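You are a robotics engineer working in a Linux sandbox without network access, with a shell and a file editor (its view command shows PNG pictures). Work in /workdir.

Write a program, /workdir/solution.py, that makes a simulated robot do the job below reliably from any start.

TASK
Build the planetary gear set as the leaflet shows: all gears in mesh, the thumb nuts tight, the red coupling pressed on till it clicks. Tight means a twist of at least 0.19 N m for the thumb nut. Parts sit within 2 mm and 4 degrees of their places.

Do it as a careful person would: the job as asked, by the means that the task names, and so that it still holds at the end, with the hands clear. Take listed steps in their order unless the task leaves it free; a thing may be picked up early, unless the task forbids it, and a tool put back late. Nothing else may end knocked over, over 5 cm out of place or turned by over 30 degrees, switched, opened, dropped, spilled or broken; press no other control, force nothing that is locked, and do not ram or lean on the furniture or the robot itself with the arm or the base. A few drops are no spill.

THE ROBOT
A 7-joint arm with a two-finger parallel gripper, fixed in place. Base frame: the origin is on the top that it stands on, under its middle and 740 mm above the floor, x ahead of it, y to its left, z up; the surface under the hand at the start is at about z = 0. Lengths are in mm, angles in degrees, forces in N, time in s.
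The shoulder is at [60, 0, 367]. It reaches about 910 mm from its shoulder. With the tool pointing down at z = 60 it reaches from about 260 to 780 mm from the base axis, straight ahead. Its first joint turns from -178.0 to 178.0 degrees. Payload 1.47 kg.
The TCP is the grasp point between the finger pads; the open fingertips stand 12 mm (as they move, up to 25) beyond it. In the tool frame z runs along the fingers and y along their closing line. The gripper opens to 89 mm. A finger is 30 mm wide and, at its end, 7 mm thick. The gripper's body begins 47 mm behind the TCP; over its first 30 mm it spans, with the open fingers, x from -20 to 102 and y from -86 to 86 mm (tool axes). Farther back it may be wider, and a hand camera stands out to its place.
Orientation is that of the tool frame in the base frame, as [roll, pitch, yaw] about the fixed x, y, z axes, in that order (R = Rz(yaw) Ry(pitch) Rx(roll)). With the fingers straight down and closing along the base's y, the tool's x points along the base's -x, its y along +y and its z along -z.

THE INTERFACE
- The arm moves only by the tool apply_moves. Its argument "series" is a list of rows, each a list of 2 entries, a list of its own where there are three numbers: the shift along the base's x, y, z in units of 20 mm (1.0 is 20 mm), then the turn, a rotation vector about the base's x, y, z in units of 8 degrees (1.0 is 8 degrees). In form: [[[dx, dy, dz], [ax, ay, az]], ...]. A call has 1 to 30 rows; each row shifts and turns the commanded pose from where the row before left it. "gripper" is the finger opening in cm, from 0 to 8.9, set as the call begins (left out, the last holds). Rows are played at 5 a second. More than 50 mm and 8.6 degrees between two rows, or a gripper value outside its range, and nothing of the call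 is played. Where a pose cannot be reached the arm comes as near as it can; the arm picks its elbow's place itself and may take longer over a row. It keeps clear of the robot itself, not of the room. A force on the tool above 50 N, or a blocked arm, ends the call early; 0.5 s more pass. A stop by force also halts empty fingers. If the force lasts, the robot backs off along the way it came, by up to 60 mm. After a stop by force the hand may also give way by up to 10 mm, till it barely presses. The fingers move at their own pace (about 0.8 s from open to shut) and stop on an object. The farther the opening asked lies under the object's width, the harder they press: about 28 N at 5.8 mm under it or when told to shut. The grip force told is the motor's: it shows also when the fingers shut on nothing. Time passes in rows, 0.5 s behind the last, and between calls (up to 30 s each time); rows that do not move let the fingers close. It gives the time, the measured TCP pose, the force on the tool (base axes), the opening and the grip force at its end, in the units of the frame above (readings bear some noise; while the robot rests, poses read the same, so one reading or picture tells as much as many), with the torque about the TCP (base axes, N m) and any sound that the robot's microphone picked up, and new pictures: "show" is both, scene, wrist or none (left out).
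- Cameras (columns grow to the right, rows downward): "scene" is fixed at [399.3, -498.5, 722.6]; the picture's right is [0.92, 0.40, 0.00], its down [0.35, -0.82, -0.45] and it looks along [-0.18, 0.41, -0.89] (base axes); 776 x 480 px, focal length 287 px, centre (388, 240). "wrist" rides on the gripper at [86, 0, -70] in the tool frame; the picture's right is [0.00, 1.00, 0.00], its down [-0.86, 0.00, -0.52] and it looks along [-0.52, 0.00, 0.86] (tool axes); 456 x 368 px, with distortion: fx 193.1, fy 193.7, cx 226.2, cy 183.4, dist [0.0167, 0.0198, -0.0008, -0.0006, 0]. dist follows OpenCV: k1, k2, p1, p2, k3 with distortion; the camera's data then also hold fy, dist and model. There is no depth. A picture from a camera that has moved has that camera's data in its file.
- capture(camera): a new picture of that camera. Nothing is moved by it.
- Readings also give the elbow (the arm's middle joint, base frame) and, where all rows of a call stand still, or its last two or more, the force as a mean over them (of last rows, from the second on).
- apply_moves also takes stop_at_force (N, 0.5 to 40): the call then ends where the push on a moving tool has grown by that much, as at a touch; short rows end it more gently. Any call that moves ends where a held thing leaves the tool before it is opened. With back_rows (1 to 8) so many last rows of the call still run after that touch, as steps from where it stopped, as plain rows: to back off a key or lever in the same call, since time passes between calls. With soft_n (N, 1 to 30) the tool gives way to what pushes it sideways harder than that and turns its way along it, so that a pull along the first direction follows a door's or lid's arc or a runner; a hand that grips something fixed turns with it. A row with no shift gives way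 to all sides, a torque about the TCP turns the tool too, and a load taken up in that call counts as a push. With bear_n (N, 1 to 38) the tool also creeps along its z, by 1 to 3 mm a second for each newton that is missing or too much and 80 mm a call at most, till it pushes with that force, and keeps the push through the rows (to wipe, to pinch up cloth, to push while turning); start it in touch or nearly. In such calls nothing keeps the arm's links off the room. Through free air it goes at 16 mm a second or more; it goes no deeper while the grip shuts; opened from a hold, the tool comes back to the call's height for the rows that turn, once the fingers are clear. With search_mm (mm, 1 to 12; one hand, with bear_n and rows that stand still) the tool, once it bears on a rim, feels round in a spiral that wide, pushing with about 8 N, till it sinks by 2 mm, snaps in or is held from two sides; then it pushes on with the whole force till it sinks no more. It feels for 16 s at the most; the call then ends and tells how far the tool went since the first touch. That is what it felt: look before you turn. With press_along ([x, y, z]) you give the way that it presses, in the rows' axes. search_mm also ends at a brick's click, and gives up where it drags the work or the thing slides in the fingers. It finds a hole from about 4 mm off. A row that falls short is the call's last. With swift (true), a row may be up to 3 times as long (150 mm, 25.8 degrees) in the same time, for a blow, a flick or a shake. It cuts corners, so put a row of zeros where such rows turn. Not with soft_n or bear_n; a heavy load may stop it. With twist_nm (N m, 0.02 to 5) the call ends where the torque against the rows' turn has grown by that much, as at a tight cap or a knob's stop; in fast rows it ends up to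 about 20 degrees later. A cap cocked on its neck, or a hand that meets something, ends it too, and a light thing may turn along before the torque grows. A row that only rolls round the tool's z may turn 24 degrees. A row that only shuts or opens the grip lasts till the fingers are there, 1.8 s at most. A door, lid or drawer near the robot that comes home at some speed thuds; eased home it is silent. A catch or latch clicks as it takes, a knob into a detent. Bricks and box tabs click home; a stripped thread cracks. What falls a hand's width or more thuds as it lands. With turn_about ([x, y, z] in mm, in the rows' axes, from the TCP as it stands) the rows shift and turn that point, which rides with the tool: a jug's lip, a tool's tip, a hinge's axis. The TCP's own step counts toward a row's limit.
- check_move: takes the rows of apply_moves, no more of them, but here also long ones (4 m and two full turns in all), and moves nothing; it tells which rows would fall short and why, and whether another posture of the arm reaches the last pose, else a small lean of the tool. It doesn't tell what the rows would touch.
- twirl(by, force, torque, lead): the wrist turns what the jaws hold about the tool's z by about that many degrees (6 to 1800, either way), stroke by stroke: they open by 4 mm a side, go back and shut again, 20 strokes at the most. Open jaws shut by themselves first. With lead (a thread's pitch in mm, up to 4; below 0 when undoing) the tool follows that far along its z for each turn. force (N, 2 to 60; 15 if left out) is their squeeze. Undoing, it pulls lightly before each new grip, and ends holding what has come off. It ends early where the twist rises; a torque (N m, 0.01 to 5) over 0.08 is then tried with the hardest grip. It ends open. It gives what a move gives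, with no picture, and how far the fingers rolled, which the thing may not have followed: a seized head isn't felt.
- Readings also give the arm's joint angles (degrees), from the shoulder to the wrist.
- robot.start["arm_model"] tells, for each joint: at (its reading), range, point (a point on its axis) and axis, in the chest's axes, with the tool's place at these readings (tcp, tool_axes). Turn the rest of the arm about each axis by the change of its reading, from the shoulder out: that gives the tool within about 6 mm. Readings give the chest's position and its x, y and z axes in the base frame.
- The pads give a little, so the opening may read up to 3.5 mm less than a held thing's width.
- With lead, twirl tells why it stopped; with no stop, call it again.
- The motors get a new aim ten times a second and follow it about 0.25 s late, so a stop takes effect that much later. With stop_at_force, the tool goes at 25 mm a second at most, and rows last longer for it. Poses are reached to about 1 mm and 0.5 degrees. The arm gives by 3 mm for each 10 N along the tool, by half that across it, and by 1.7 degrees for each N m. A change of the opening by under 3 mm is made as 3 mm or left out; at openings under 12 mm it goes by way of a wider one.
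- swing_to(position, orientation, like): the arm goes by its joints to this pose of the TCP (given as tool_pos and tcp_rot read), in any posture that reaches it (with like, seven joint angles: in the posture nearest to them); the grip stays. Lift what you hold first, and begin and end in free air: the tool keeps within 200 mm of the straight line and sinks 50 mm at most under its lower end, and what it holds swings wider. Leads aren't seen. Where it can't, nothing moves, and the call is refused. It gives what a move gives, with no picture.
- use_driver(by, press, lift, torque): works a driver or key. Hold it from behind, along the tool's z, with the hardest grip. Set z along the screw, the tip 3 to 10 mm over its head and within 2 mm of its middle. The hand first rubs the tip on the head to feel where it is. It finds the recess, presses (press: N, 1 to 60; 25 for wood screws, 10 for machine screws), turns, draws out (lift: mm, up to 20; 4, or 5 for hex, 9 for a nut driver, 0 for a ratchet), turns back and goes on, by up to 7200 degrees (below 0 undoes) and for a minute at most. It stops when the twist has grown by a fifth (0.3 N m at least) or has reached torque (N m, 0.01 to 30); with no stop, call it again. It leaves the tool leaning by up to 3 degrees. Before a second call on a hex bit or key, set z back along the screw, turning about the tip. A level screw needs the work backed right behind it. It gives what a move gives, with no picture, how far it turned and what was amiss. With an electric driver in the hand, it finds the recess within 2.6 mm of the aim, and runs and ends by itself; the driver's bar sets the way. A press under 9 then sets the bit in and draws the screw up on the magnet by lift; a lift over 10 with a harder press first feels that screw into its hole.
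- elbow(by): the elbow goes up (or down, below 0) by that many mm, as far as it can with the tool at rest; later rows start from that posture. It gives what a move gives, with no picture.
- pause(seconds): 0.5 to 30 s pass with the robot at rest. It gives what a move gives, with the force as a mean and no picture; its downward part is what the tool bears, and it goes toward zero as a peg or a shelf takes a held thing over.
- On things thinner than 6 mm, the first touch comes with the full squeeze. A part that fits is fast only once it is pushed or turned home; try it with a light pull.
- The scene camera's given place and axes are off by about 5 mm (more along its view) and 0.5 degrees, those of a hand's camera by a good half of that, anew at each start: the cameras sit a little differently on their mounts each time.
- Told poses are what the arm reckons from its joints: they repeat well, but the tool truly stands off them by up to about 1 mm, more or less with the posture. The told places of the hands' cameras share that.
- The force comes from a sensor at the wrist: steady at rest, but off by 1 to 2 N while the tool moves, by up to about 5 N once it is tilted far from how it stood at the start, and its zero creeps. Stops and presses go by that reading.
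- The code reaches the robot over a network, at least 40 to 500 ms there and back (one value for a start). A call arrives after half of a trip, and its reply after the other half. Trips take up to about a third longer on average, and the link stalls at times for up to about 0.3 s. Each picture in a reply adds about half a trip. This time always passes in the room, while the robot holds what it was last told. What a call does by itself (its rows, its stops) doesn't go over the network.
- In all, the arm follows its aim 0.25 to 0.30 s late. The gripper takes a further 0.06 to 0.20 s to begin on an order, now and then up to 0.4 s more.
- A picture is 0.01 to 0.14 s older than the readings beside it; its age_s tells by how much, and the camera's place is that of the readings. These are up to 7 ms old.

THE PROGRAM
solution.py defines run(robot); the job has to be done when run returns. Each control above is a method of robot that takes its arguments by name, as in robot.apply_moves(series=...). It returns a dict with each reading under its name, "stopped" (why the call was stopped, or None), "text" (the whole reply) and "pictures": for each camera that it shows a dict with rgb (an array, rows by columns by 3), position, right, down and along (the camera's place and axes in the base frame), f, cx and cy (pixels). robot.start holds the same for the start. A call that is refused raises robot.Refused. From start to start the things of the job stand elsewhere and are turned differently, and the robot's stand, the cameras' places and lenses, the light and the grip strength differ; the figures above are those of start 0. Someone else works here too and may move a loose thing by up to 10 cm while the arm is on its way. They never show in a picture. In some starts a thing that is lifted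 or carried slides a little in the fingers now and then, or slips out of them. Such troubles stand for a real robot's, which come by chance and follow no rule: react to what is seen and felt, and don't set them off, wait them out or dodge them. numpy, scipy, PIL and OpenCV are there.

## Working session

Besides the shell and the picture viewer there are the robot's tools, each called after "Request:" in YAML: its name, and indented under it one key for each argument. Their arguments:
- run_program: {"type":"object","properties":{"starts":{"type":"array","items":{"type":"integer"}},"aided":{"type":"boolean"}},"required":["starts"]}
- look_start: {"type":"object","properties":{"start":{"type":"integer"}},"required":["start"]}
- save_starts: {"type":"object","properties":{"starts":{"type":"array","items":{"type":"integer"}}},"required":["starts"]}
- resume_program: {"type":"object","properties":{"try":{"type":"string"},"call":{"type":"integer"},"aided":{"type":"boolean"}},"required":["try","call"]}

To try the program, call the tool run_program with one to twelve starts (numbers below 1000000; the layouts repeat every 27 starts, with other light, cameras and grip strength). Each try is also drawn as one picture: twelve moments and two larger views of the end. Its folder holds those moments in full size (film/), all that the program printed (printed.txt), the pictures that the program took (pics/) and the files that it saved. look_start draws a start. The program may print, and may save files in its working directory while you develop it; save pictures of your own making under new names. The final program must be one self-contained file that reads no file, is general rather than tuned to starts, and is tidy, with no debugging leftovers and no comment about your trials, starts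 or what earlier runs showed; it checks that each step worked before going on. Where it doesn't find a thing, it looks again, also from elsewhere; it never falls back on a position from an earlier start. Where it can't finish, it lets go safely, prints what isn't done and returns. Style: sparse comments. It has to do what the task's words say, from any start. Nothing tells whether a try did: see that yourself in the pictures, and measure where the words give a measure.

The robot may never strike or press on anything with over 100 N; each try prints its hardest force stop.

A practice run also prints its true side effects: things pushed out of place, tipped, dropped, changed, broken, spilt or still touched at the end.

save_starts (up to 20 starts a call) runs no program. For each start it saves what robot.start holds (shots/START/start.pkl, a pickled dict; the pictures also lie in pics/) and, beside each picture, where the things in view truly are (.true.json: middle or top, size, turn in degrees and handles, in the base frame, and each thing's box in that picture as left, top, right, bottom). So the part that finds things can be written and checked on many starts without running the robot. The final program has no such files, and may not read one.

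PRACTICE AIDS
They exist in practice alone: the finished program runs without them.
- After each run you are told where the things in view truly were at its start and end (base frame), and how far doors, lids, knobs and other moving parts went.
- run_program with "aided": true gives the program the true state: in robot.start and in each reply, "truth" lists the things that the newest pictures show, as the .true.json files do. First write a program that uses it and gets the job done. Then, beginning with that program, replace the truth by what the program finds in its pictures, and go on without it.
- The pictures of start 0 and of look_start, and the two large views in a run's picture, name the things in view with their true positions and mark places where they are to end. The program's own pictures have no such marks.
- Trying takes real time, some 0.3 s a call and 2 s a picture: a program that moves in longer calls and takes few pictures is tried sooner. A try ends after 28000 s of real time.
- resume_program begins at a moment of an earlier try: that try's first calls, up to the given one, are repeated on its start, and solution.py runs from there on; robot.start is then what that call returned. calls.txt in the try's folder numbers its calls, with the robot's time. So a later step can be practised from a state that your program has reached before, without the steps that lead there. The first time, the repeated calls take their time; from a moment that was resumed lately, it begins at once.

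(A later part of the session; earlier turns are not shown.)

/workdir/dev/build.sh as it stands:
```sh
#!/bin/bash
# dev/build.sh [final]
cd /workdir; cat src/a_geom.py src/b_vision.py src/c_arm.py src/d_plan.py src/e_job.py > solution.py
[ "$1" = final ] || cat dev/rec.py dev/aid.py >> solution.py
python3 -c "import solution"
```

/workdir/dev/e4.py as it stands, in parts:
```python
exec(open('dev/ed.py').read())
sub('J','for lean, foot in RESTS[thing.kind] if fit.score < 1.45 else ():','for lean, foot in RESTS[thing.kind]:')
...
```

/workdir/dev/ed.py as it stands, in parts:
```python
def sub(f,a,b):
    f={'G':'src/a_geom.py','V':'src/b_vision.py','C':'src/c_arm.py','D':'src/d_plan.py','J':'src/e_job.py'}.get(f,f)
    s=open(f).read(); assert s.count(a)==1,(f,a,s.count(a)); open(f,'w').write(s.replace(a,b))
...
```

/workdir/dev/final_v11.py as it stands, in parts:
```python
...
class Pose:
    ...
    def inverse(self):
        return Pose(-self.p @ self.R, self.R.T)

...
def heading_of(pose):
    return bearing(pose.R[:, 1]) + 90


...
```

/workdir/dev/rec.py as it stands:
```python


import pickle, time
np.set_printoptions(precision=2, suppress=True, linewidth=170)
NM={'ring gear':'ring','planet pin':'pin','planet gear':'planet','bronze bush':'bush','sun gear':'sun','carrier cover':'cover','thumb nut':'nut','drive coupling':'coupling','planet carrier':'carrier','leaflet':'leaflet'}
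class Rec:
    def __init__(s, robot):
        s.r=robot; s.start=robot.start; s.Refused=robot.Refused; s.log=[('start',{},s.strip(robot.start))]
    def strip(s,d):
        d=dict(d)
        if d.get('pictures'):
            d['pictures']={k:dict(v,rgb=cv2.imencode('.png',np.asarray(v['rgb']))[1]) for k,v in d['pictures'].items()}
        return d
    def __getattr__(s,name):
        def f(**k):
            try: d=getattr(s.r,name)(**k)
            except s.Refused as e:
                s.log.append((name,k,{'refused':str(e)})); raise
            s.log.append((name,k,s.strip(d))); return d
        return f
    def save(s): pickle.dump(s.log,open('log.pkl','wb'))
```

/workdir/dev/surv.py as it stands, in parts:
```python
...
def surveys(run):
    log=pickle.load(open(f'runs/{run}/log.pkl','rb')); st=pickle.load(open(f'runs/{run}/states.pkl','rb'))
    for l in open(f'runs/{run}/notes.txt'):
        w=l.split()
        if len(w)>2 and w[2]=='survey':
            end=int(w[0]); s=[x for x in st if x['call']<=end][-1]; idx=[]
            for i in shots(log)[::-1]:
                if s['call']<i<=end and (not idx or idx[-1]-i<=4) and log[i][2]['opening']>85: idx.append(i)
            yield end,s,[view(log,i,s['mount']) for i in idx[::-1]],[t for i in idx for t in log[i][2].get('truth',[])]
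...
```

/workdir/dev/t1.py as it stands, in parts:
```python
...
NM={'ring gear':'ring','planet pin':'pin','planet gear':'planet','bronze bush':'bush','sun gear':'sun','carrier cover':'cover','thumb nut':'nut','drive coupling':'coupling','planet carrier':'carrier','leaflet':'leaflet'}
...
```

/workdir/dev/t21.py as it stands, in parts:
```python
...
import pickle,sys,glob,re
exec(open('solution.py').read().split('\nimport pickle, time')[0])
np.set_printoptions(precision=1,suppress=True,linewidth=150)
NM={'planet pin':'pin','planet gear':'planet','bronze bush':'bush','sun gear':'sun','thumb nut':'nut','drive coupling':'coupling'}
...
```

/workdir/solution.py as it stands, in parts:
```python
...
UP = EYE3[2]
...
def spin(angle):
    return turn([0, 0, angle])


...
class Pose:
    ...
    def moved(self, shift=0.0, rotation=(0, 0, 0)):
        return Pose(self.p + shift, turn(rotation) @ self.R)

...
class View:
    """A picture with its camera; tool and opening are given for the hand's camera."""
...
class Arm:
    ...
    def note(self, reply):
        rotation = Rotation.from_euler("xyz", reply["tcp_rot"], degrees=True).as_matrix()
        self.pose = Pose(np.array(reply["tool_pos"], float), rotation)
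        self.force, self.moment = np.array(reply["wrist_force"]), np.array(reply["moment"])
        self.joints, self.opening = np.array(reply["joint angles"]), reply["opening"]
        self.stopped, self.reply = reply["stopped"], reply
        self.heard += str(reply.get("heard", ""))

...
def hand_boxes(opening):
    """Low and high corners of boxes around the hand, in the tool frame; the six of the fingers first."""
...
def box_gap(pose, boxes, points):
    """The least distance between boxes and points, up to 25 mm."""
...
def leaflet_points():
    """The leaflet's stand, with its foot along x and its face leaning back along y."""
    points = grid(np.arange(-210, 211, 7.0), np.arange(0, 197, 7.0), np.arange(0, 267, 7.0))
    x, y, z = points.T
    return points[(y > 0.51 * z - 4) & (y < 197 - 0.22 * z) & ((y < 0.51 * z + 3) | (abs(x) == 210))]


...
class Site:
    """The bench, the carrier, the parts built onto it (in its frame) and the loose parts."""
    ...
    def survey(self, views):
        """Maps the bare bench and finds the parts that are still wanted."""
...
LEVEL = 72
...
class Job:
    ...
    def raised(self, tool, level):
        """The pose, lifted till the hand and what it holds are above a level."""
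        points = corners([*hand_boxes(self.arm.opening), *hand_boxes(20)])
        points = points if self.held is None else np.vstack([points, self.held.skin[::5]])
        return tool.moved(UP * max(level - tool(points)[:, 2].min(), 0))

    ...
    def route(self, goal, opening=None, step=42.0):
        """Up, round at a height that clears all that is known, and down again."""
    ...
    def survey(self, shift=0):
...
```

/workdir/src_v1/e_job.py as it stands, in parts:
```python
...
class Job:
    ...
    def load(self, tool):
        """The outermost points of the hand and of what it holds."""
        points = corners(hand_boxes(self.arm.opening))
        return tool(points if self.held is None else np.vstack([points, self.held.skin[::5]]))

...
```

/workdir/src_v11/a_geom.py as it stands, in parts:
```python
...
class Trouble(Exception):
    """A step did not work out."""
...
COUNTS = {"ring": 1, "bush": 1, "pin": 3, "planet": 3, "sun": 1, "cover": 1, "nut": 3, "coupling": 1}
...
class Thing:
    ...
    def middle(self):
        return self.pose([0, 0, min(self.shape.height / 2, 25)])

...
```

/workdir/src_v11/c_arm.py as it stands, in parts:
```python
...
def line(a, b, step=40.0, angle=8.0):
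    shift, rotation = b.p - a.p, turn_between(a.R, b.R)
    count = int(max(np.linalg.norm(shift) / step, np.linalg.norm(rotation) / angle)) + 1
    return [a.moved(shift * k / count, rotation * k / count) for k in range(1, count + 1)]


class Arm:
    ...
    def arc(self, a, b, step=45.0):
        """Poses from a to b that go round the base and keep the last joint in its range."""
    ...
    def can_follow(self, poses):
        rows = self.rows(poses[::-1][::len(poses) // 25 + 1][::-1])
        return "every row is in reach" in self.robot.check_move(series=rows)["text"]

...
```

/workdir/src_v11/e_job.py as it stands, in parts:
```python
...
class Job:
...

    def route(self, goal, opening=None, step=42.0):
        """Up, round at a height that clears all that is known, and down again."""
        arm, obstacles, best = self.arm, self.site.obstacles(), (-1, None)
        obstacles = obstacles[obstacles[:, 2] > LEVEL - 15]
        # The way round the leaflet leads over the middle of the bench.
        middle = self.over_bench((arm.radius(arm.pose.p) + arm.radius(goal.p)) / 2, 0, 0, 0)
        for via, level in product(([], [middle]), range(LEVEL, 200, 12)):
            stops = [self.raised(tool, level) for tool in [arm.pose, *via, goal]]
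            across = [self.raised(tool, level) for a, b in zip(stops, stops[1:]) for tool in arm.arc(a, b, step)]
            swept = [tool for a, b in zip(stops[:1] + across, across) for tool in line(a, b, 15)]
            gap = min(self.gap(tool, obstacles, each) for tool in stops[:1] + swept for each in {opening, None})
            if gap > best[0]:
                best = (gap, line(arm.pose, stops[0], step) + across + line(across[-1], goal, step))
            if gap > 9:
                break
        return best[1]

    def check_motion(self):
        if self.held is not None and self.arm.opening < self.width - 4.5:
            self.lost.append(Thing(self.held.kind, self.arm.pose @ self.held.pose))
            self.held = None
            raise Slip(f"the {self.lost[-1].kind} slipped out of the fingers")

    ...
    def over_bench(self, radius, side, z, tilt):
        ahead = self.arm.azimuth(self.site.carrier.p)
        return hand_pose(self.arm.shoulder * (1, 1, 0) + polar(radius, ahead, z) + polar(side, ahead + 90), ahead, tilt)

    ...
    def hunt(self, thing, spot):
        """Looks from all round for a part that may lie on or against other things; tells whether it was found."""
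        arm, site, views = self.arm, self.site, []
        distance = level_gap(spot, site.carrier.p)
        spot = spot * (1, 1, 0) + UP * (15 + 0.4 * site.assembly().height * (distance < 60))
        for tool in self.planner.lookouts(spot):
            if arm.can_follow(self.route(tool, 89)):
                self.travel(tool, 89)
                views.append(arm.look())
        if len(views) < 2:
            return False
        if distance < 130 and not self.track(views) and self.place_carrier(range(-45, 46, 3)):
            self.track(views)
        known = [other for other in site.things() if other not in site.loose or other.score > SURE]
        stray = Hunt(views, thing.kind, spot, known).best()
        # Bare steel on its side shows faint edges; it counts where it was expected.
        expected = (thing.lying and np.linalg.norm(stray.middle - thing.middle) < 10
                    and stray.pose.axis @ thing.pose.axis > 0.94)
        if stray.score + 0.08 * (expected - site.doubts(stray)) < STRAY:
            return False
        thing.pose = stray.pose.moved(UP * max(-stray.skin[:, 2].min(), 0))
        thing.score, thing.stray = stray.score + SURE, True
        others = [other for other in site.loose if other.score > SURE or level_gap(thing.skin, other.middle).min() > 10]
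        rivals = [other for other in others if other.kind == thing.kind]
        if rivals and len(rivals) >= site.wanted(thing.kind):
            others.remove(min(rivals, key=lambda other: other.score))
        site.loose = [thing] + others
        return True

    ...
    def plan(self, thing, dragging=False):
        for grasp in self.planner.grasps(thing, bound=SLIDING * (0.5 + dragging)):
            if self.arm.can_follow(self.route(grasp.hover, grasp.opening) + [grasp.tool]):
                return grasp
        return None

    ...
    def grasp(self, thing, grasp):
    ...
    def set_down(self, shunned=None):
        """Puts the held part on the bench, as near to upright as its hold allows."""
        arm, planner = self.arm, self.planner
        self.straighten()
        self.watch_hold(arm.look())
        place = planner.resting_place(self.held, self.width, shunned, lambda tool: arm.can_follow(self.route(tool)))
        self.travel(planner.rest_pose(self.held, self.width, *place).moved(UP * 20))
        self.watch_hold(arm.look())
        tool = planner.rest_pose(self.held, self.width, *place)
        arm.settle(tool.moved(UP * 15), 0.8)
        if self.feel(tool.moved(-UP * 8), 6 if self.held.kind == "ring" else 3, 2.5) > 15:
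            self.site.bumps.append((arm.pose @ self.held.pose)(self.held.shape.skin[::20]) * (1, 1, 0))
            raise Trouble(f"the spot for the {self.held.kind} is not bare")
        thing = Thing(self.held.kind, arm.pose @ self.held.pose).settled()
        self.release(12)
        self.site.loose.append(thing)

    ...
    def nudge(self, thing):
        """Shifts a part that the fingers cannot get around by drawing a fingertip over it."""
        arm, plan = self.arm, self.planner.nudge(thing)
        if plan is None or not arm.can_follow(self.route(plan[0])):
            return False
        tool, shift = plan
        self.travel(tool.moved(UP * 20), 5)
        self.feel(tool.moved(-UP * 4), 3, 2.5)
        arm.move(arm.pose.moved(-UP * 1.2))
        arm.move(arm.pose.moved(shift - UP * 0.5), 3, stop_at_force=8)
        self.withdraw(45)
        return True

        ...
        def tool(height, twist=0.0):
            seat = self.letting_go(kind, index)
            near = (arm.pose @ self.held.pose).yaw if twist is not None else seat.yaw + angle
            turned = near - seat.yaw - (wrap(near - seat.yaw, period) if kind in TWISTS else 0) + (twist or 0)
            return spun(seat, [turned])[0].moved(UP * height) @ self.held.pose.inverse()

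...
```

```bash
cd /workdir && grep -n -E "route|survey|fit |RECOVER" runs/029_start1022/notes.txt | cut -c1-200 | awk '{k=$0; sub(/^[0-9]+:/,"",k); if(k!=p) print; p=k}' | head -40; cat dev/resume.py; cat dev/leaf1.py | head -30
```

```text
2:   route, no leaflet
8:10 t23 ==== fit ring 0
9:   route, no leaflet
17:26 t50 survey 14 cover 1.60 [790. -97.   0.] 0; planet 1.59 [285.  63.   0.] 0; nut 1.59 [199.  84.   0.] 0; planet 1.53 [473. 122.   0.] 0; ring 1.53 [683. 131.   0.] 0; nut 1.51 [372. 167.   0.] 
31:47 t106 ==== fit bush 0
41:70 t137 ==== fit bush 0
58:90 t169 ==== fit pin 0
75:112 t201 ==== fit pin 1
93:134 t235 ==== fit pin 2
99:144 t250 RECOVER <run_path>.Slip: the pin slipped out of the fingers
100:146 t253 ==== fit pin 2
101:166 t285 survey 10 planet 1.64 [285.  63.   0.] 0; nut 1.61 [397. 110.   0.] 0; cover 1.60 [790. -97.  -0.] 0; nut 1.59 [199.  84.   0.] 0; nut 1.53 [373. 166.   0.] 0; planet 1.52 [473. 122.   0.
111:185 t334 ==== fit pin 2
121:208 t365 ==== fit pin 2
"""dev/resume.py RUN CALL [extra.py]: builds solution.py that goes on from the state saved at that call"""
import sys,pickle,base64,os
os.system('dev/build.sh')
st=[s for s in pickle.load(open(f'runs/{sys.argv[1]}/states.pkl','rb')) if s['call']==int(sys.argv[2])][0]
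open('solution.py','a').write(f"\nSTATE={base64.b64encode(pickle.dumps(st))!r}\n"+(open(sys.argv[3]).read() if len(sys.argv)>3 else ''))
exec(open('dev/surv.py').read().split("if __name__")[0])
sys.path.insert(0,'dev'); from mont import mont
def allsurveys(args):
  for a in args:
    run,_,ks=a.partition(':')
    if run.startswith('009'):
        th,pics,out=pickle.load(open(f'runs/{run}/survey.pkl','rb'))
        V=[View(p,None,Pose(np.array(pos),Rotation.from_euler('xyz',r,degrees=True).as_matrix()),88.8) for n,p,pos,r,q in out]
        c=[t for t in th if t['name']=='planet carrier'][0]
        _,mount,pose=fit_mount(V[7:],Pose(np.array([*c['centre'][:2],0.]),spin(c['yaw'])))
        for v in V: v.remount(mount)
        yield run,Site(pose),V[:7],th; continue
    for k,(end,s,V,th) in enumerate(surveys(run)):
        if str(k) in (ks or '0').split(','): yield run,Site(Pose(*s['carrier'])),V,th
if __name__=='__main__':
  ims=[]
  for run,site,V,th in allsurveys(sys.argv[1:]):
    site.survey(V,{},[]); t0=time.time()
    along=np.linspace(-200,200,11)
    pose,sc=site.footprint(grid(along,[6,30],[0]),grid(along,[-6],[0]),grid([-216,216],[10,30,50],[0]))
    L=[t for t in th if t['name']=='leaflet']
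    print(run,f'{sc:.2f} {time.time()-t0:.1f}s',(pose([0,96.5,0])-L[0]['centre'])[:2] if L else None,wrap(pose.yaw-L[0]['yaw']) if L else None)
    az=bearing(site.carrier.p); pts=grid(np.arange(50,950,2.),np.arange(-450,450,2.),[0])@spin(az).T
    im=cv2.cvtColor(np.uint8(np.clip(site.margin(pts).reshape(450,450)*12+128,0,255)),cv2.COLOR_GRAY2BGR)
    for p in pose(grid(np.linspace(-210,210,40),[0],[0]))@spin(az): cv2.circle(im,(int((p[1]+450)/2),int((p[0]-50)/2)),1,(0,0,255),-1)
    ims.append(im)
  mont(ims,'dev/a.png',4,0.85)
```

```bash
cd /workdir && cat > dev/t29.py <<'EOF'
import pickle,sys,json,glob
exec(open('dev/final_v11.py').read())
np.set_printoptions(precision=1,suppress=True,linewidth=150)
CAM=Pose(np.array([86,0,-70.]),np.array([[0,1,0],[-.857,0,-.515],[-.515,0,.857]]).T)
def pic(run,n):
    d=json.load(open(f'runs/{run}/pics/{n:03d}_wrist.json')); d['rgb']=cv2.imread(f'runs/{run}/pics/{n:03d}_wrist.png')[...,::-1]
    cam=Pose(np.array(d['position']),np.array([d[k] for k in('right','down','along')]).T); return d,cam@CAM.inverse()
if __name__=='__main__':
    ims=[]
    for n in (218,223,230,234,242,247):
        d,t=pic('028_start1022',n); print(n,t.p,heading_of(t),180-t.lean); ims.append(d['rgb'][...,::-1])
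    cv2.imwrite('pics/m1022b.png',np.vstack([np.hstack(ims[:3]),np.hstack(ims[3:])]))
EOF
python3 dev/t29.py; sed -n 225,250p runs/028_start1022/calls.txt | tr '\n' ';'
```

```text
218 [491.8 -24.9 109.8] -3.0438045841158186 4.820538292143937
223 [552.9 190.   70.2] 21.420500149628722 0.9466924120245039
230 [524.3  13.9 113.5] -38.20259701223901 0.9508446867403109
234 [524.4  12.5  98.9] -37.720206627136065 1.0895405215259757
242 [501.9   1.7 109.9] 0.3151236098511845 4.879159118790852
247 [285.6  62.3  69.6] 16.09886215578213 1.2056866482531632
225 384.1 s apply_moves;226 385.8 s apply_moves;227 389.6 s apply_moves;228 390.5 s apply_moves;229 395.5 s check_move;230 401.0 s apply_moves;231 401.9 s apply_moves;232 405.3 s check_move;233 406.2 s apply_moves;234 408.8 s apply_moves;235 410.1 s apply_moves;236 411.8 s apply_moves;237 417.9 s apply_moves;238 418.9 s apply_moves;239 420.0 s apply_moves;240 422.5 s apply_moves;241 423.5 s apply_moves;242 424.6 s apply_moves;243 425.5 s apply_moves;244 428.3 s apply_moves;245 429.5 s apply_moves;246 431.0 s apply_moves;247 433.7 s apply_moves;248 434.7 s apply_moves;249 436.4 s check_move;250 439.6 s apply_moves;
```

View /workdir/pics/m1022b.png

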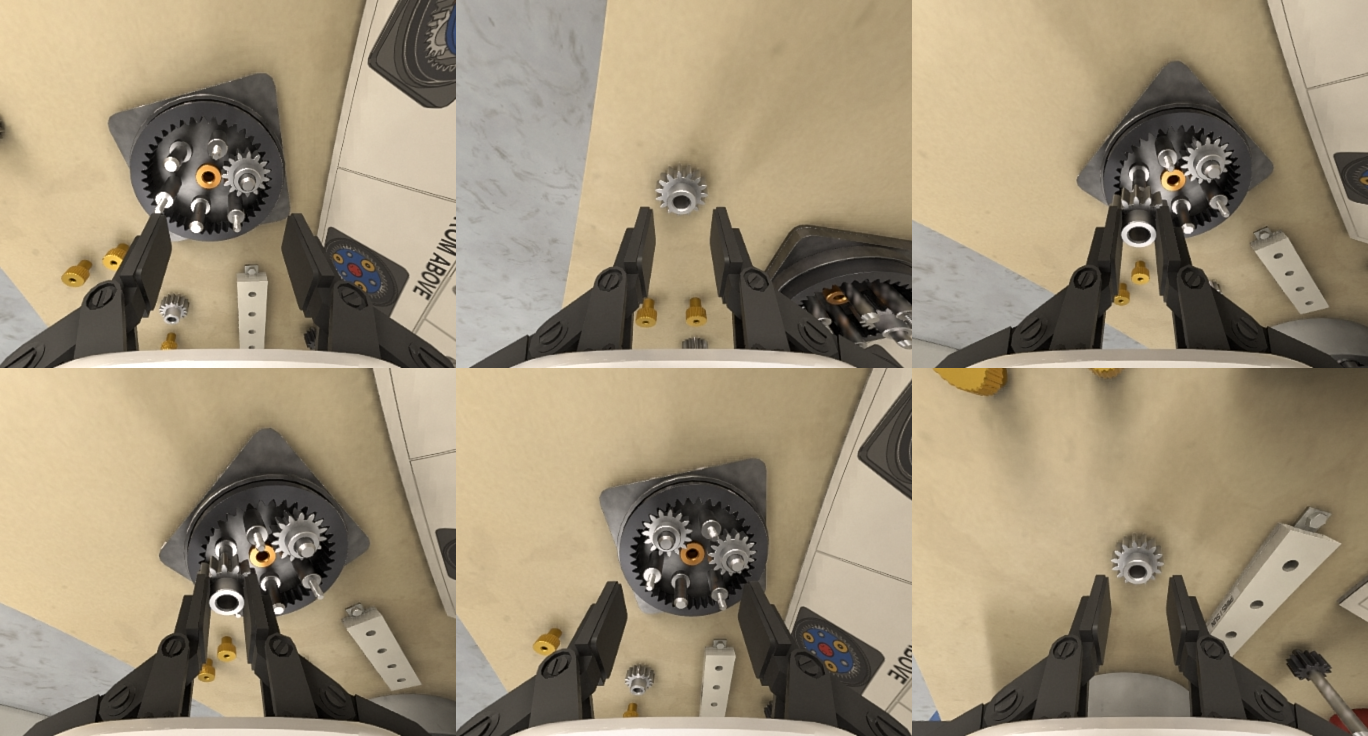

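```bash
cd /workdir && sed -i 's/(218,223,230,234,242,247)/(263,266,274,277,285,289)/' dev/t29.py && python3 dev/t29.py
```

```text
263 [471.9  -3.1 110.2] 0.04010703910834934 4.902947982824543
266 [ 205.3 -169.2  105.7] 255.16048689483077 20.11517493531875
274 [502.3  -9.4 138.8] 2.6309216818175543 20.31100172722728
277 [502.6  -8.4  97.1] 3.1299319908322047 20.87421880101448
285 [489.2  -8.2 109.9] -1.1288065774489269 5.005189482516556
289 [785.3 -95.8  67.7] -7.296287735547338 14.924375314090952
```

View /workdir/pics/m1022b.png

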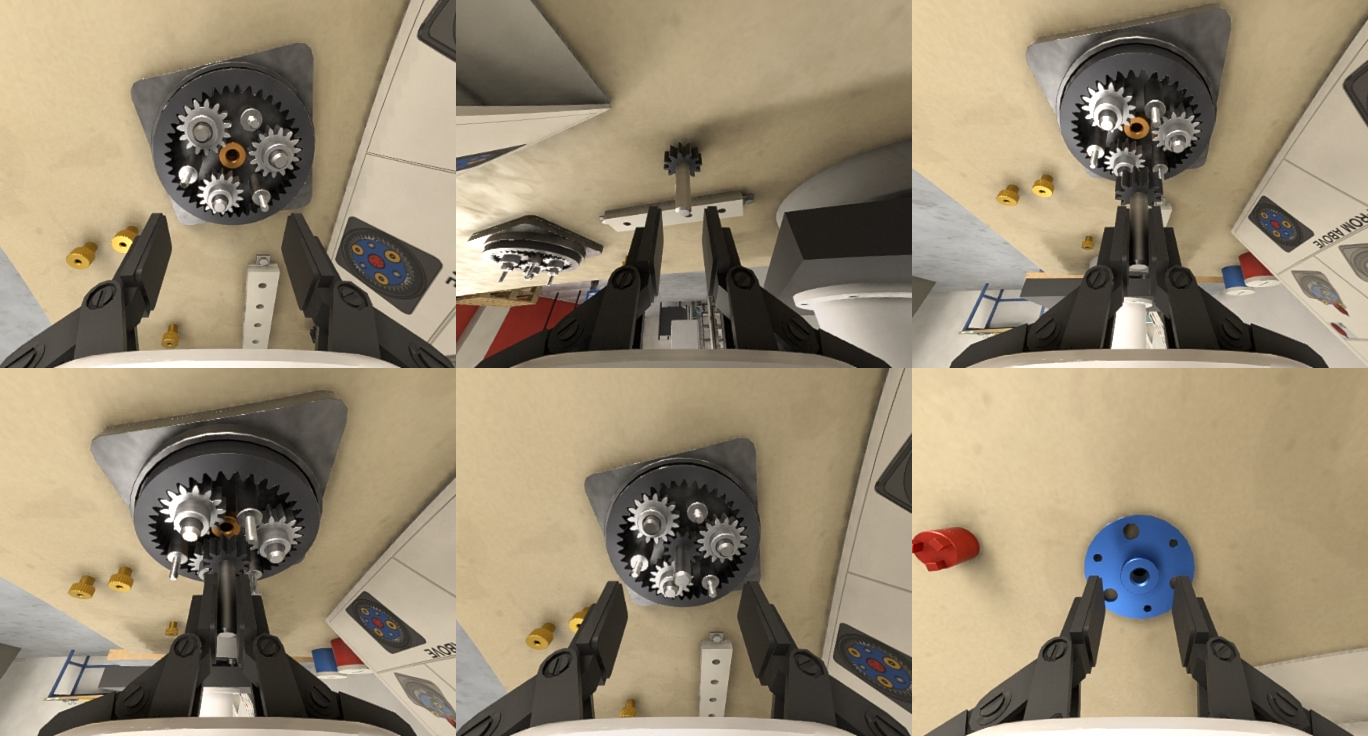

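```bash
cd /workdir && cat > dev/t30.py <<'EOF'
import sys
exec(open('dev/t29.py').read().split("if __name__")[0].replace("open('dev/final_v11.py').read()","open('solution.py').read().split('\\nimport pickle, time')[0]"))
run='029_start1022'; l=pickle.load(open(f'runs/{run}/log.pkl','rb')); S=pickle.load(open(f'runs/{run}/states.pkl','rb'))
class R: pass
r=R(); st=dict(l[0][2]); st['pictures']={k:dict(v,rgb=cv2.imdecode(v['rgb'],1)) for k,v in st['pictures'].items()}; r.start=st
job=Job(r); job.site.carrier=Pose(*S[1]['carrier']); mount=S[1]['mount']
P=lambda d:Pose(np.array(d['tool_pos']),Rotation.from_euler('xyz',d['tcp_rot'],degrees=True).as_matrix())
V=[View(dict(d['pictures']['wrist'],rgb=cv2.imdecode(d['pictures']['wrist']['rgb'],1)),mount,P(d),d['opening']) for m,k,d in l[11:27] if d.get('pictures')]
job.site.survey(V); print(len(V),job.site.leaflet.min(0),job.site.leaflet.max(0))
true=Pose(np.array([498,-223+96.5,0.]),spin(180))(leaflet_points())
_,a=pic('028_start1022',263); _,b=pic('028_start1022',266)
job.arm.pose=a; job.arm.opening=70
path=job.route(job.raised(b,LEVEL-4),26)
for t in path: print(t.p,round(heading_of(t)),round(180-t.lean),[round(box_gap(t,[bx],true)) for bx in hand_boxes(70)])
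print('back'); job.arm.pose=b.moved(UP*5); job.arm.opening=12; _,c=pic('028_start1022',274)
for t in job.route(c): print(t.p,round(heading_of(t)),round(180-t.lean),[round(box_gap(t,[bx],true)) for bx in hand_boxes(12)])
# the same on run 028's own survey
V=[View(pic('028_start1022',n)[0],mount,pic('028_start1022',n)[1],88.8) for n in (16,18,21,23,26,28,31,33)]
s=Site(job.site.carrier); s.survey(V); print(len(s.leaflet) and (s.leaflet.min(0),s.leaflet.max(0)))
EOF
python3 dev/t30.py
```

```text
8 [ 281.4 -323.5   -0.3] [ 703.1 -123.9  265.7]
[471.9  -3.1 110.2] 0 5 [25, 25, 25, 25, 25, 25, 25, 25, 25, 25, 25, 25, 25]
[457.5 -27.3 109.9] -7 3 [25, 25, 25, 25, 25, 25, 25, 25, 25, 25, 25, 25, 25]
[441.7 -49.7 109.5] -15 1 [25, 25, 25, 25, 25, 25, 25, 25, 25, 25, 25, 25, 25]
[424.7 -70.4 109.2] -22 1 [25, 25, 25, 25, 25, 25, 25, 25, 25, 25, 25, 25, 25]
[406.7 -89.1 108.9] -30 2 [25, 25, 25, 25, 25, 25, 21, 25, 25, 25, 25, 25, 25]
[ 387.8 -105.9  108.6] -37 4 [25, 21, 25, 21, 25, 25, 11, 18, 25, 6, 25, 25, 25]
[ 368.2 -120.8  108.3] -45 6 [25, 10, 25, 10, 25, 16, 1, 7, 25, 0, 21, 25, 25]
[ 348.  -133.7  107.9] -52 8 [25, 4, 25, 2, 25, 7, 0, 0, 25, 0, 4, 25, 25]
[ 327.4 -144.5  107.6] -60 9 [25, 1, 25, 0, 25, 0, 0, 0, 25, 0, 0, 16, 25]
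[ 306.7 -153.4  107.3] -67 11 [18, 9, 20, 7, 25, 7, 4, 0, 25, 5, 0, 6, 25]
[ 285.9 -160.4  107. ] -75 13 [7, 25, 11, 25, 16, 25, 5, 0, 25, 0, 0, 3, 25]
[ 265.2 -165.4  106.7] -82 15 [1, 25, 2, 25, 7, 25, 2, 0, 25, 0, 0, 0, 21]
[ 244.7 -168.5  106.3] -90 17 [1, 25, 0, 25, 0, 25, 0, 0, 25, 17, 25, 0, 21]
[ 224.7 -169.7  106. ] 263 18 [21, 25, 15, 25, 8, 25, 0, 3, 25, 25, 25, 24, 22]
[ 205.3 -169.2  105.7] 255 20 [25, 25, 25, 25, 25, 25, 5, 24, 25, 25, 25, 25, 25]
[ 205.3 -169.2  105.7] 255 20 [25, 25, 25, 25, 25, 25, 5, 24, 25, 25, 25, 25, 25]
back
[ 205.3 -169.2  110.7] 255 20 [25, 25, 25, 25, 25, 25, 23, 24, 25, 25, 25, 25, 25]
[ 226.1 -171.5  112.7] 263 20 [25, 25, 25, 25, 25, 25, 0, 1, 25, 25, 25, 22, 25]
[ 247.6 -171.8  114.7] -89 20 [25, 25, 21, 25, 12, 25, 0, 0, 25, 13, 25, 0, 25]
[ 269.7 -170.1  116.7] -82 20 [4, 23, 0, 22, 1, 20, 0, 0, 25, 0, 0, 0, 25]
[ 292.3 -166.3  118.7] -74 20 [3, 0, 3, 1, 6, 1, 0, 0, 25, 4, 0, 0, 23]
[ 315.1 -160.4  120.7] -66 20 [10, 4, 10, 2, 13, 2, 0, 0, 25, 20, 0, 0, 25]
[ 338.  -152.4  122.7] -59 20 [18, 10, 20, 8, 24, 7, 0, 0, 25, 4, 0, 0, 25]
[ 360.8 -142.1  124.7] -51 20 [25, 18, 25, 16, 25, 16, 0, 0, 25, 0, 0, 3, 25]
[ 383.4 -129.7  126.7] -43 20 [25, 25, 25, 25, 25, 25, 5, 0, 25, 0, 5, 18, 25]
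[ 405.4 -115.   128.7] -36 20 [25, 25, 25, 25, 25, 25, 15, 7, 25, 0, 25, 25, 25]
[426.8 -98.1 130.7] -28 20 [25, 25, 25, 25, 25, 25, 25, 25, 25, 16, 25, 25, 25]
[447.4 -79.1 132.7] -20 20 [25, 25, 25, 25, 25, 25, 25, 25, 25, 25, 25, 25, 25]
[467.  -57.9 134.8] -13 20 [25, 25, 25, 25, 25, 25, 25, 25, 25, 25, 25, 25, 25]
[485.3 -34.7 136.8] -5 20 [25, 25, 25, 25, 25, 25, 25, 25, 25, 25, 25, 25, 25]
[502.3  -9.4 138.8] 3 20 [25, 25, 25, 25, 25, 25, 25, 25, 25, 25, 25, 25, 25]
[502.3  -9.4 138.8] 3 20 [25, 25, 25, 25, 25, 25, 25, 25, 25, 25, 25, 25, 25]
(array([ 281.4, -323.5,   -0.3]), array([ 703.1, -123.9,  265.7]))
```

```bash
cd /workdir; python3 - <<'EOF'
import pickle,glob,numpy as np
for f in sorted(glob.glob('runs/0[12]*_start*/log.pkl')):
    if int(f[5:8])<18: continue
    l=pickle.load(open(f,'rb')); last=None
    for i,(m,k,d) in enumerate(l):
        for t in d.get('truth') or []:
            if t['name']=='leaflet':
                c=np.array(t['centre'])
                if last is not None and np.abs(c-last).max()>1: print(f,i,last,c,t['yaw'],d['tool_pos'],d['tcp_rot'])
                last=c
EOF
cat dev/mock.py
```

```text
runs/018_start23/log.pkl 225 [ 498. -223.  133.] [ 473. -267.  133.] -171.0 [205.4, -167.3, 105.6] [-179.9, 19.8, -104.5]
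"""kinematic mock with truth instead of vision: finds runtime errors and planning failures"""
import sys,json,pickle,time,traceback
exec(''.join(open(f'src/{n}.py').read() for n in 'a_geom b_vision c_arm d_plan e_job'.split()))
exec(open('dev/rec.py').read())
def world(s):
    th=json.load(open(f'shots/{s}/pics/000_scene.true.json'))['things']
    import glob
    if not any(t['name']=='leaflet' for t in th):
        for f in glob.glob(f'runs/*_start{s}/log.pkl')[-1:]: th+=[t for m,k,d in pickle.load(open(f,'rb'))[:30] for t in d.get('truth') or [] if t['name']=='leaflet'][:1]
    out=[];leaf=None
    for t in th:
        k=NM.get(t['name']); c=np.array(t['centre'])
        if k=='leaflet': leaf=t
        elif k=='carrier': car=Pose(c*(1,1,0),spin(t['yaw']))
        elif k:
            if t['tilt']>30:
                lean,foot=RESTS[k][-1]; p=Pose(UP*foot,spin(t['yaw']+(0))@turn([0,lean,0]))
                p=p.moved((c-p([0,0,SHAPES[k].height/2]))*(1,1,0))
            else: p=Pose(np.array([*c[:2],max(t['foot_top_z'][0],0)]),spin(t['yaw']))
            out.append(Thing(k,p,1.3))
    return car,out,leaf
class Mock:
    class Refused(Exception): pass
    def __init__(s,n):
        s.start=pickle.load(open(f'shots/{n}/start.pkl','rb')); s.car,s.things,s.leaf=world(n)
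        s.kin=Arm(s); s.pose=s.kin.pose; s.op=88.8; s.held=None; s.clock=0; s.calls=0; s.pics=0; s.notes=[]; s.mom=0; s.snap=''
        s.leafpts=Pose(np.array(s.leaf['centre'])*(1,1,0),spin(s.leaf['yaw']))(leaflet_points()-(0,96.5,0)) if s.leaf else np.array([[9e3,0,0]])
        s.stand=stand_points(); s.q=s.kin.joints
    def reply(s,stopped=None):
        s.calls+=1; s.clock+=0.8
        return dict(clock=s.clock,tool_pos=s.pose.p.tolist(),tcp_rot=Rotation.from_matrix(s.pose.R).as_euler('xyz',degrees=True).tolist(),wrist_force=[0,0,0],moment=[0,0,s.mom],opening=s.op,stopped=stopped,text='',heard=s.snap,**{'joint angles':[0]*7},pictures=s.start['pictures'])
    def support(s,t):
        loc=s.car.inverse()@t.pose
        if np.hypot(*loc.p[:2])<60: return t.pose.p[2]-HEIGHTS[t.kind][1]
        return t.skin[:,2].min()
    def apply_moves(s,series,gripper=None,stop_at_force=None,show=None,**k):
        assert 1<=len(series)<=30
        if show: s.pics+=1
        if gripper is not None:
            assert 0<=gripper<=8.9
            g=gripper*10
            if s.held and g>s.op+1:
                t=s.held[0]; s.held=None; loc=s.car.inverse()@t.pose
                if np.hypot(*loc.p[:2])<60: t.pose=t.pose.moved(UP*(HEIGHTS[t.kind][0]-t.pose.p[2]))
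                else: t.pose=t.settled().pose
            if not s.held:
                if g<s.op:
                    for t in s.things:
                        l=s.pose.inverse()(t.skin); l=l[(abs(l[:,0])<15)&(abs(l[:,1])<s.op/2)&(l[:,2]<25)&(l[:,2]>-10)]
                        if len(l) and np.ptp(l[:,1])>g:
                            g=np.ptp(l[:,1])-0.5; s.held=(t,s.pose.inverse()@t.pose)
                            if t.kind=='ring': g=15.2
                s.op=g
            if not s.held: s.mom=0
        for sh,ro in series:
            sh,ro=np.array(sh)*20.,np.array(ro)*8.
            assert np.linalg.norm(sh)<=50 and np.linalg.norm(ro)<=(24 if not sh.any() and not ro[:2].any() else 8.6),(sh,ro)
        for sh,ro in series:
            sh,ro=np.array(sh)*20.,np.array(ro)*8.
            n=int(np.linalg.norm(sh)/(0.5 if stop_at_force else 12))+1
            s.clock+=max(0.2,np.linalg.norm(sh)/25 if stop_at_force else 0)
            for i in range(n):
                new=s.pose.moved(sh/n,ro/n)
                sp=s.kin.spare_reach(new)
                if sp<0 or sp>508: s.notes.append(f'reach {new.p.round()} {sp:.0f}'); return s.reply('short')
                if s.held and s.held[0].kind=='nut' and s.car.inverse()(s.held[0].pose.p)[2]<54 and level_gap(s.held[0].pose.p,s.car.p)<60:
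                    t=s.held[0]; t.turned=getattr(t,'turned',0)-ro[2]/n; s.pose=new
                    s.mom=float(np.clip((t.turned-2200)*0.004,0,0.4))
                    if s.mom>k.get('twist_nm',9): return s.reply('twist')
                    continue
                if s.held:
                    t=s.held[0]; old=t.pose; t.pose=new@s.held[1]
                    if s.support(t)<-0.3 and sh[2]<0:
                        t.pose=old
                        if not stop_at_force: s.notes.append(f'rammed {t.kind}')
                        return s.reply('force')
                if new(corners(hand_boxes(s.op)))[:,2].min()<-0.3:
                    if not stop_at_force: s.notes.append('rammed bench')
                    return s.reply('force')
                if s.op<6 and level_gap(new.p,s.car.p)<5:
                    if new.p[2]<25+102 and stop_at_force: return s.reply('force')
                    if new.p[2]<25+96: s.snap='snap'
                s.pose=new
                if (not stop_at_force or i==n-1) and np.linalg.norm(sh)+np.linalg.norm(ro)>0:
                    B=hand_boxes(s.op)
                    for name,pts in [('stand',s.stand),('leaflet',s.leafpts),('carrier',s.car(SHAPES['carrier'].skin))]+[(t.kind,t.skin) for t in s.things if not(s.held and t is s.held[0]) and level_gap(t.middle,new.p)<260]:
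                        if box_gap(new,B,pts)<=0: s.notes.append(f'hand hits {name} at {new.p.round()} tilt {180-new.lean:.0f} roll {wrap(heading_of(new)-s.kin.azimuth(new.p)):.0f} box {[k for k,b in enumerate(B) if box_gap(new,[b],pts)<=0]} held {s.held and s.held[0].kind} in {[f.name for f in traceback.extract_stack()[-8:-3]]}')
                        if s.held and level_gap(s.held[0].middle,s.car.p)>45 and s.held[0].kind!='ring':
                            sk=s.held[0].shape.skin
                            if box_gap(s.held[0].pose,[(sk.min(0)*.8,sk.max(0)*(.8,.8,1))],pts)<=0: s.notes.append(f'{s.held[0].kind} hits {name} at {new.p.round()} in {[f.name for f in traceback.extract_stack()[-8:-3]]}')
        return s.reply()
    def check_move(s,series):
        assert len(series)<=30
        p=s.pose; ok=True
        for sh,ro in series:
            p=p.moved(np.array(sh)*20.,np.array(ro)*8.); ok&=0<s.kin.spare_reach(p)<508
        return dict(text='every row is in reach' if ok else 'no')
    def swing_to(s,position,orientation,like):
        s.pose=Pose(np.array(position),Rotation.from_euler('xyz',orientation,degrees=True).as_matrix()); s.clock+=3; return s.reply()
    def twirl(s,**k): s.clock+=180; s.op=33; return s.reply('torque')
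def patch(m):
    g=globals()
    def fsurvey(site,views):
        pts=grid(MAP_TICKS,MAP_TICKS,[0]); mar=330-abs(np.cross(unit(m.car.p),pts)[:,2])
        if m.leaf:
            l=Pose(np.array(m.leaf['centre'])*(1,1,0),spin(m.leaf['yaw'])).inverse()(pts)
            mar=np.minimum(mar,np.hypot(np.maximum(abs(l[:,0])-210,0),np.maximum(abs(l[:,1])-96,0))-1)
            site.leaflet=m.leafpts
        site.margins=mar.reshape(site.margins.shape).astype(np.float32)
        site.loose=[Thing(t.kind,t.pose,1.3) for t in m.things if level_gap(t.middle,m.car.p)>60]
    Site.survey=fsurvey
    g['carrier_guess']=lambda v:(0.8,Pose(m.car.p.copy()))
    def pc(job,turns): job.site.carrier=m.car; return True
    Job.place_carrier=pc
    g['fit_mount']=lambda v,p:(1,np.zeros(6),m.car)
    g['edge_scores']=lambda *a:np.array([0.6])
    Job.track=lambda j,v:True; g['best_fit']=lambda v,k,s,l,f:Thing(k,Pose(s))
    def match(j,v,part):
        p=j.site.carrier(part.pose.p); return Thing(part.kind,part.pose,0.6*any(t.kind==part.kind and np.linalg.norm(t.pose.p-p)<2 for t in m.things))
    Job.match=match
    def wh(j,v): j.held=Thing(j.held.kind,m.held[1],0.6)
    Job.watch_hold=wh
    def ap(v,t,r):
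        o=min((o for o in m.things if o.kind==t.kind),key=lambda o:level_gap(o.middle,t.middle)); return Thing(t.kind,o.pose,1.5)
    g['appraise']=ap
    if not hasattr(Job,'_grasp'):
        Job._grasp,Job._sd=Job.grasp,Job.set_down
    def gr(j,t,r):
        Job._grasp(j,t,r); tilt=180-r.tool.lean
        if r.cost>20 or tilt>1: m.notes.append(f'{t.kind} r{j.arm.radius(t.middle):.0f} cost {r.cost:.0f} tilt {tilt:.0f} lean {t.pose.lean:.0f}')
    Job.grasp=gr
    def sd(j,*a): k=j.held.kind; Job._sd(j,*a); m.notes.append(f'setdown {k} {j.site.loose[-1].pose.lean:.0f}')
    Job.set_down=sd
if __name__=='__main__':
  for n in map(int,sys.argv[1:]):
    t0=time.time(); m=Mock(n); patch(m)
    print('==',n,len(m.things)); run(m)
    seen=[]; [seen.append(x) for x in m.notes if x.split(' at ')[0] not in [y.split(' at ')[0] for y in seen[-3:]]]
    print(f'   cpu {time.time()-t0:.0f} clock {m.clock:.0f} calls {m.calls} pics {m.pics}:','; '.join(seen)[:900],flush=True)
```

```bash
cd /workdir && python3 - <<'EOF'
exec(open('dev/ed.py').read())
s=open('src/e_job.py').read()
a=s.index('    def route(self'); b=s.index('    def check_motion')
s=s[:a]+'''    def ways(self, goal):
        """Stops and heights for a route, plainest first. Round the leaflet it leads over the bench's middle."""
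        radii = [max(self.arm.radius(tool.p), 230) for tool in (self.arm.pose, goal)]
        yield from product(([], [self.over_bench(np.mean(radii), 0, 0, 0)]), range(LEVEL, 200, 12))
        for level, roll, radius in product((LEVEL + 12, 130, 180), (0, -50, 50, -100, 100), radii):
            yield [self.over_bench(radius, 0, 0, 0).moved(0, UP * roll)], level

    def route(self, goal, opening=None, step=42.0):
        """Up, round at a height that clears all that is known, and down again."""
        arm, obstacles, best = self.arm, self.site.obstacles(), (-1, None)
        obstacles = obstacles[obstacles[:, 2] > LEVEL - 15]
        clearance = lambda tools: min(self.gap(tool, obstacles, each) for tool in tools for each in {opening, None})
        for via, level in self.ways(goal):
            stops = [self.raised(tool, level) for tool in [arm.pose, *via, goal]]
            across = [self.raised(tool, level) for a, b in zip(stops, stops[1:]) for tool in arm.arc(a, b, step)]
            gap = clearance(stops[:1] + [tool for a, b in zip(stops[:1] + across, across) for tool in line(a, b, 15)])
            if gap > best[0]:
                best = (gap, line(arm.pose, stops[0], step) + across + line(across[-1], goal, step))
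            if gap > 9:
                break
        if best[0] < 1 <= clearance(stops[:1] + stops[-1:]):
            raise Trouble("there is no free way for the hand")
        return best[1]

    def can_go(self, goal, opening=None, further=()):
        try:
            return self.arm.can_follow([*self.route(goal, opening), *further])
        except Trouble:
            return False

'''+s[b:]
open('src/e_job.py','w').write(s)
sub('J','if arm.can_follow(self.route(tool, 89)):','if self.can_go(tool, 89):')
sub('J','if self.arm.can_follow(self.route(grasp.hover, grasp.opening) + [grasp.tool]):','if self.can_go(grasp.hover, grasp.opening, [grasp.tool]):')
sub('J','shunned, lambda tool: arm.can_follow(self.route(tool)))','shunned, self.can_go)')
sub('J','if plan is None or not arm.can_follow(self.route(plan[0])):','if plan is None or not self.can_go(plan[0]):')
m=open('dev/mock.py').read()
m=m.replace("    out=[];leaf=None\n","""    for f in glob.glob(f'runs/*_start{s}/log.pkl') if len([t for t in th if t['name'] in NM and t['name']!='leaflet'])<15 else []:
        for m,k,d in pickle.load(open(f,'rb'))[:30]:
            th+=[t for t in d.get('truth') or [] if t['name'] in NM and not any(o['name']==t['name'] and np.hypot(*(np.array(o['centre'])-t['centre'])[:2])<20 for o in th) and sum(o['name']==t['name'] for o in th)<COUNTS.get(NM[t['name']],1)]
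    out=[];leaf=None
""")
open('dev/mock.py','w').write(m)
EOF
grep -n "route(" src/e_job.py; dev/build.sh; python3 dev/lint.py; python3 dev/t30.py | head -32
```

```text
47:    def route(self, goal, opening=None, step=42.0):
66:            return self.arm.can_follow([*self.route(goal, opening), *further])
80:        arrived = arm.follow(self.route(self.raised(goal, LEVEL - 4), opening, 20 if heavy else 42), **options)
124:            arm.follow(self.route(home))
long lines 0
8 [ 281.4 -323.5   -0.3] [ 703.1 -123.9  265.7]
[471.9  -3.1 142.2] 0 5 [25, 25, 25, 25, 25, 25, 25, 25, 25, 25, 25, 25, 25]
[471.9  -3.1 174.2] 0 5 [25, 25, 25, 25, 25, 25, 25, 25, 25, 25, 25, 25, 25]
[471.9  -3.1 206.2] 0 5 [25, 25, 25, 25, 25, 25, 25, 25, 25, 25, 25, 25, 25]
[457.9  -3.3 206.1] -8 5 [25, 25, 25, 25, 25, 25, 25, 25, 25, 25, 25, 25, 25]
[443.9  -3.5 206. ] -16 4 [25, 25, 25, 25, 25, 25, 25, 25, 25, 25, 25, 25, 25]
[429.9  -3.7 206. ] -23 4 [25, 25, 25, 25, 25, 25, 25, 25, 25, 25, 25, 25, 25]
[415.9  -3.9 205.9] -31 3 [25, 25, 25, 25, 25, 25, 25, 25, 25, 25, 25, 25, 25]
[401.9  -4.  205.8] -39 3 [25, 25, 25, 25, 25, 25, 25, 25, 25, 25, 25, 25, 25]
[387.9  -4.1 205.7] -47 3 [25, 25, 25, 25, 25, 25, 25, 25, 25, 25, 25, 25, 25]
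[373.9  -4.2 205.6] -54 2 [25, 25, 25, 25, 25, 25, 25, 25, 25, 25, 25, 25, 25]
[359.9  -4.3 205.5] -62 2 [25, 25, 25, 25, 25, 25, 25, 25, 25, 25, 25, 25, 25]
[346.   -4.3 205.4] -70 2 [25, 25, 25, 25, 25, 25, 25, 25, 25, 25, 25, 25, 25]
[332.   -4.3 205.3] -78 1 [25, 25, 25, 25, 25, 25, 25, 25, 25, 25, 25, 25, 25]
[318.   -4.3 205.2] -85 1 [25, 25, 25, 25, 25, 25, 25, 25, 25, 25, 25, 25, 25]
[304.   -4.3 205.1] 267 1 [25, 25, 25, 25, 25, 25, 25, 25, 25, 25, 25, 25, 25]
[290.   -4.2 205. ] 259 1 [25, 25, 25, 25, 25, 25, 25, 25, 25, 25, 25, 25, 25]
[284.6 -42.5 206. ] 258 4 [25, 25, 25, 25, 25, 25, 25, 25, 25, 25, 25, 25, 25]
[273.  -79.1 206.9] 257 8 [25, 25, 25, 25, 25, 25, 25, 25, 25, 25, 25, 25, 25]
[ 255.5 -113.   207.6] 257 12 [25, 25, 25, 25, 25, 25, 25, 25, 25, 25, 25, 25, 25]
[ 232.7 -143.3  208.3] 256 16 [25, 25, 25, 25, 25, 25, 25, 25, 25, 25, 25, 25, 25]
[ 205.3 -169.2  208.8] 255 20 [25, 25, 25, 25, 25, 25, 22, 25, 25, 25, 25, 25, 25]
[ 205.3 -169.2  174.4] 255 20 [25, 25, 25, 25, 25, 25, 12, 25, 25, 25, 25, 25, 25]
[ 205.3 -169.2  140. ] 255 20 [25, 25, 25, 25, 25, 25, 8, 25, 25, 25, 25, 25, 25]
[ 205.3 -169.2  105.7] 255 20 [25, 25, 25, 25, 25, 25, 5, 24, 25, 25, 25, 25, 25]
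back
[ 205.3 -169.2  134.7] 255 20 [25, 25, 25, 25, 25, 25, 25, 25, 25, 25, 25, 25, 25]
[ 205.3 -169.2  158.7] 255 20 [25, 25, 25, 25, 25, 25, 25, 25, 25, 25, 25, 25, 25]
[ 232.7 -143.3  158.3] 256 16 [25, 25, 25, 25, 25, 25, 25, 13, 25, 25, 25, 25, 25]
[ 255.5 -113.   157.6] 257 12 [25, 25, 25, 25, 25, 25, 25, 25, 25, 25, 25, 25, 25]
[273.  -79.1 156.9] 257 8 [25, 25, 25, 25, 25, 25, 25, 25, 25, 24, 25, 25, 25]
[284.6 -42.5 156. ] 258 4 [25, 25, 25, 25, 25, 25, 25, 25, 25, 25, 25, 25, 25]
```

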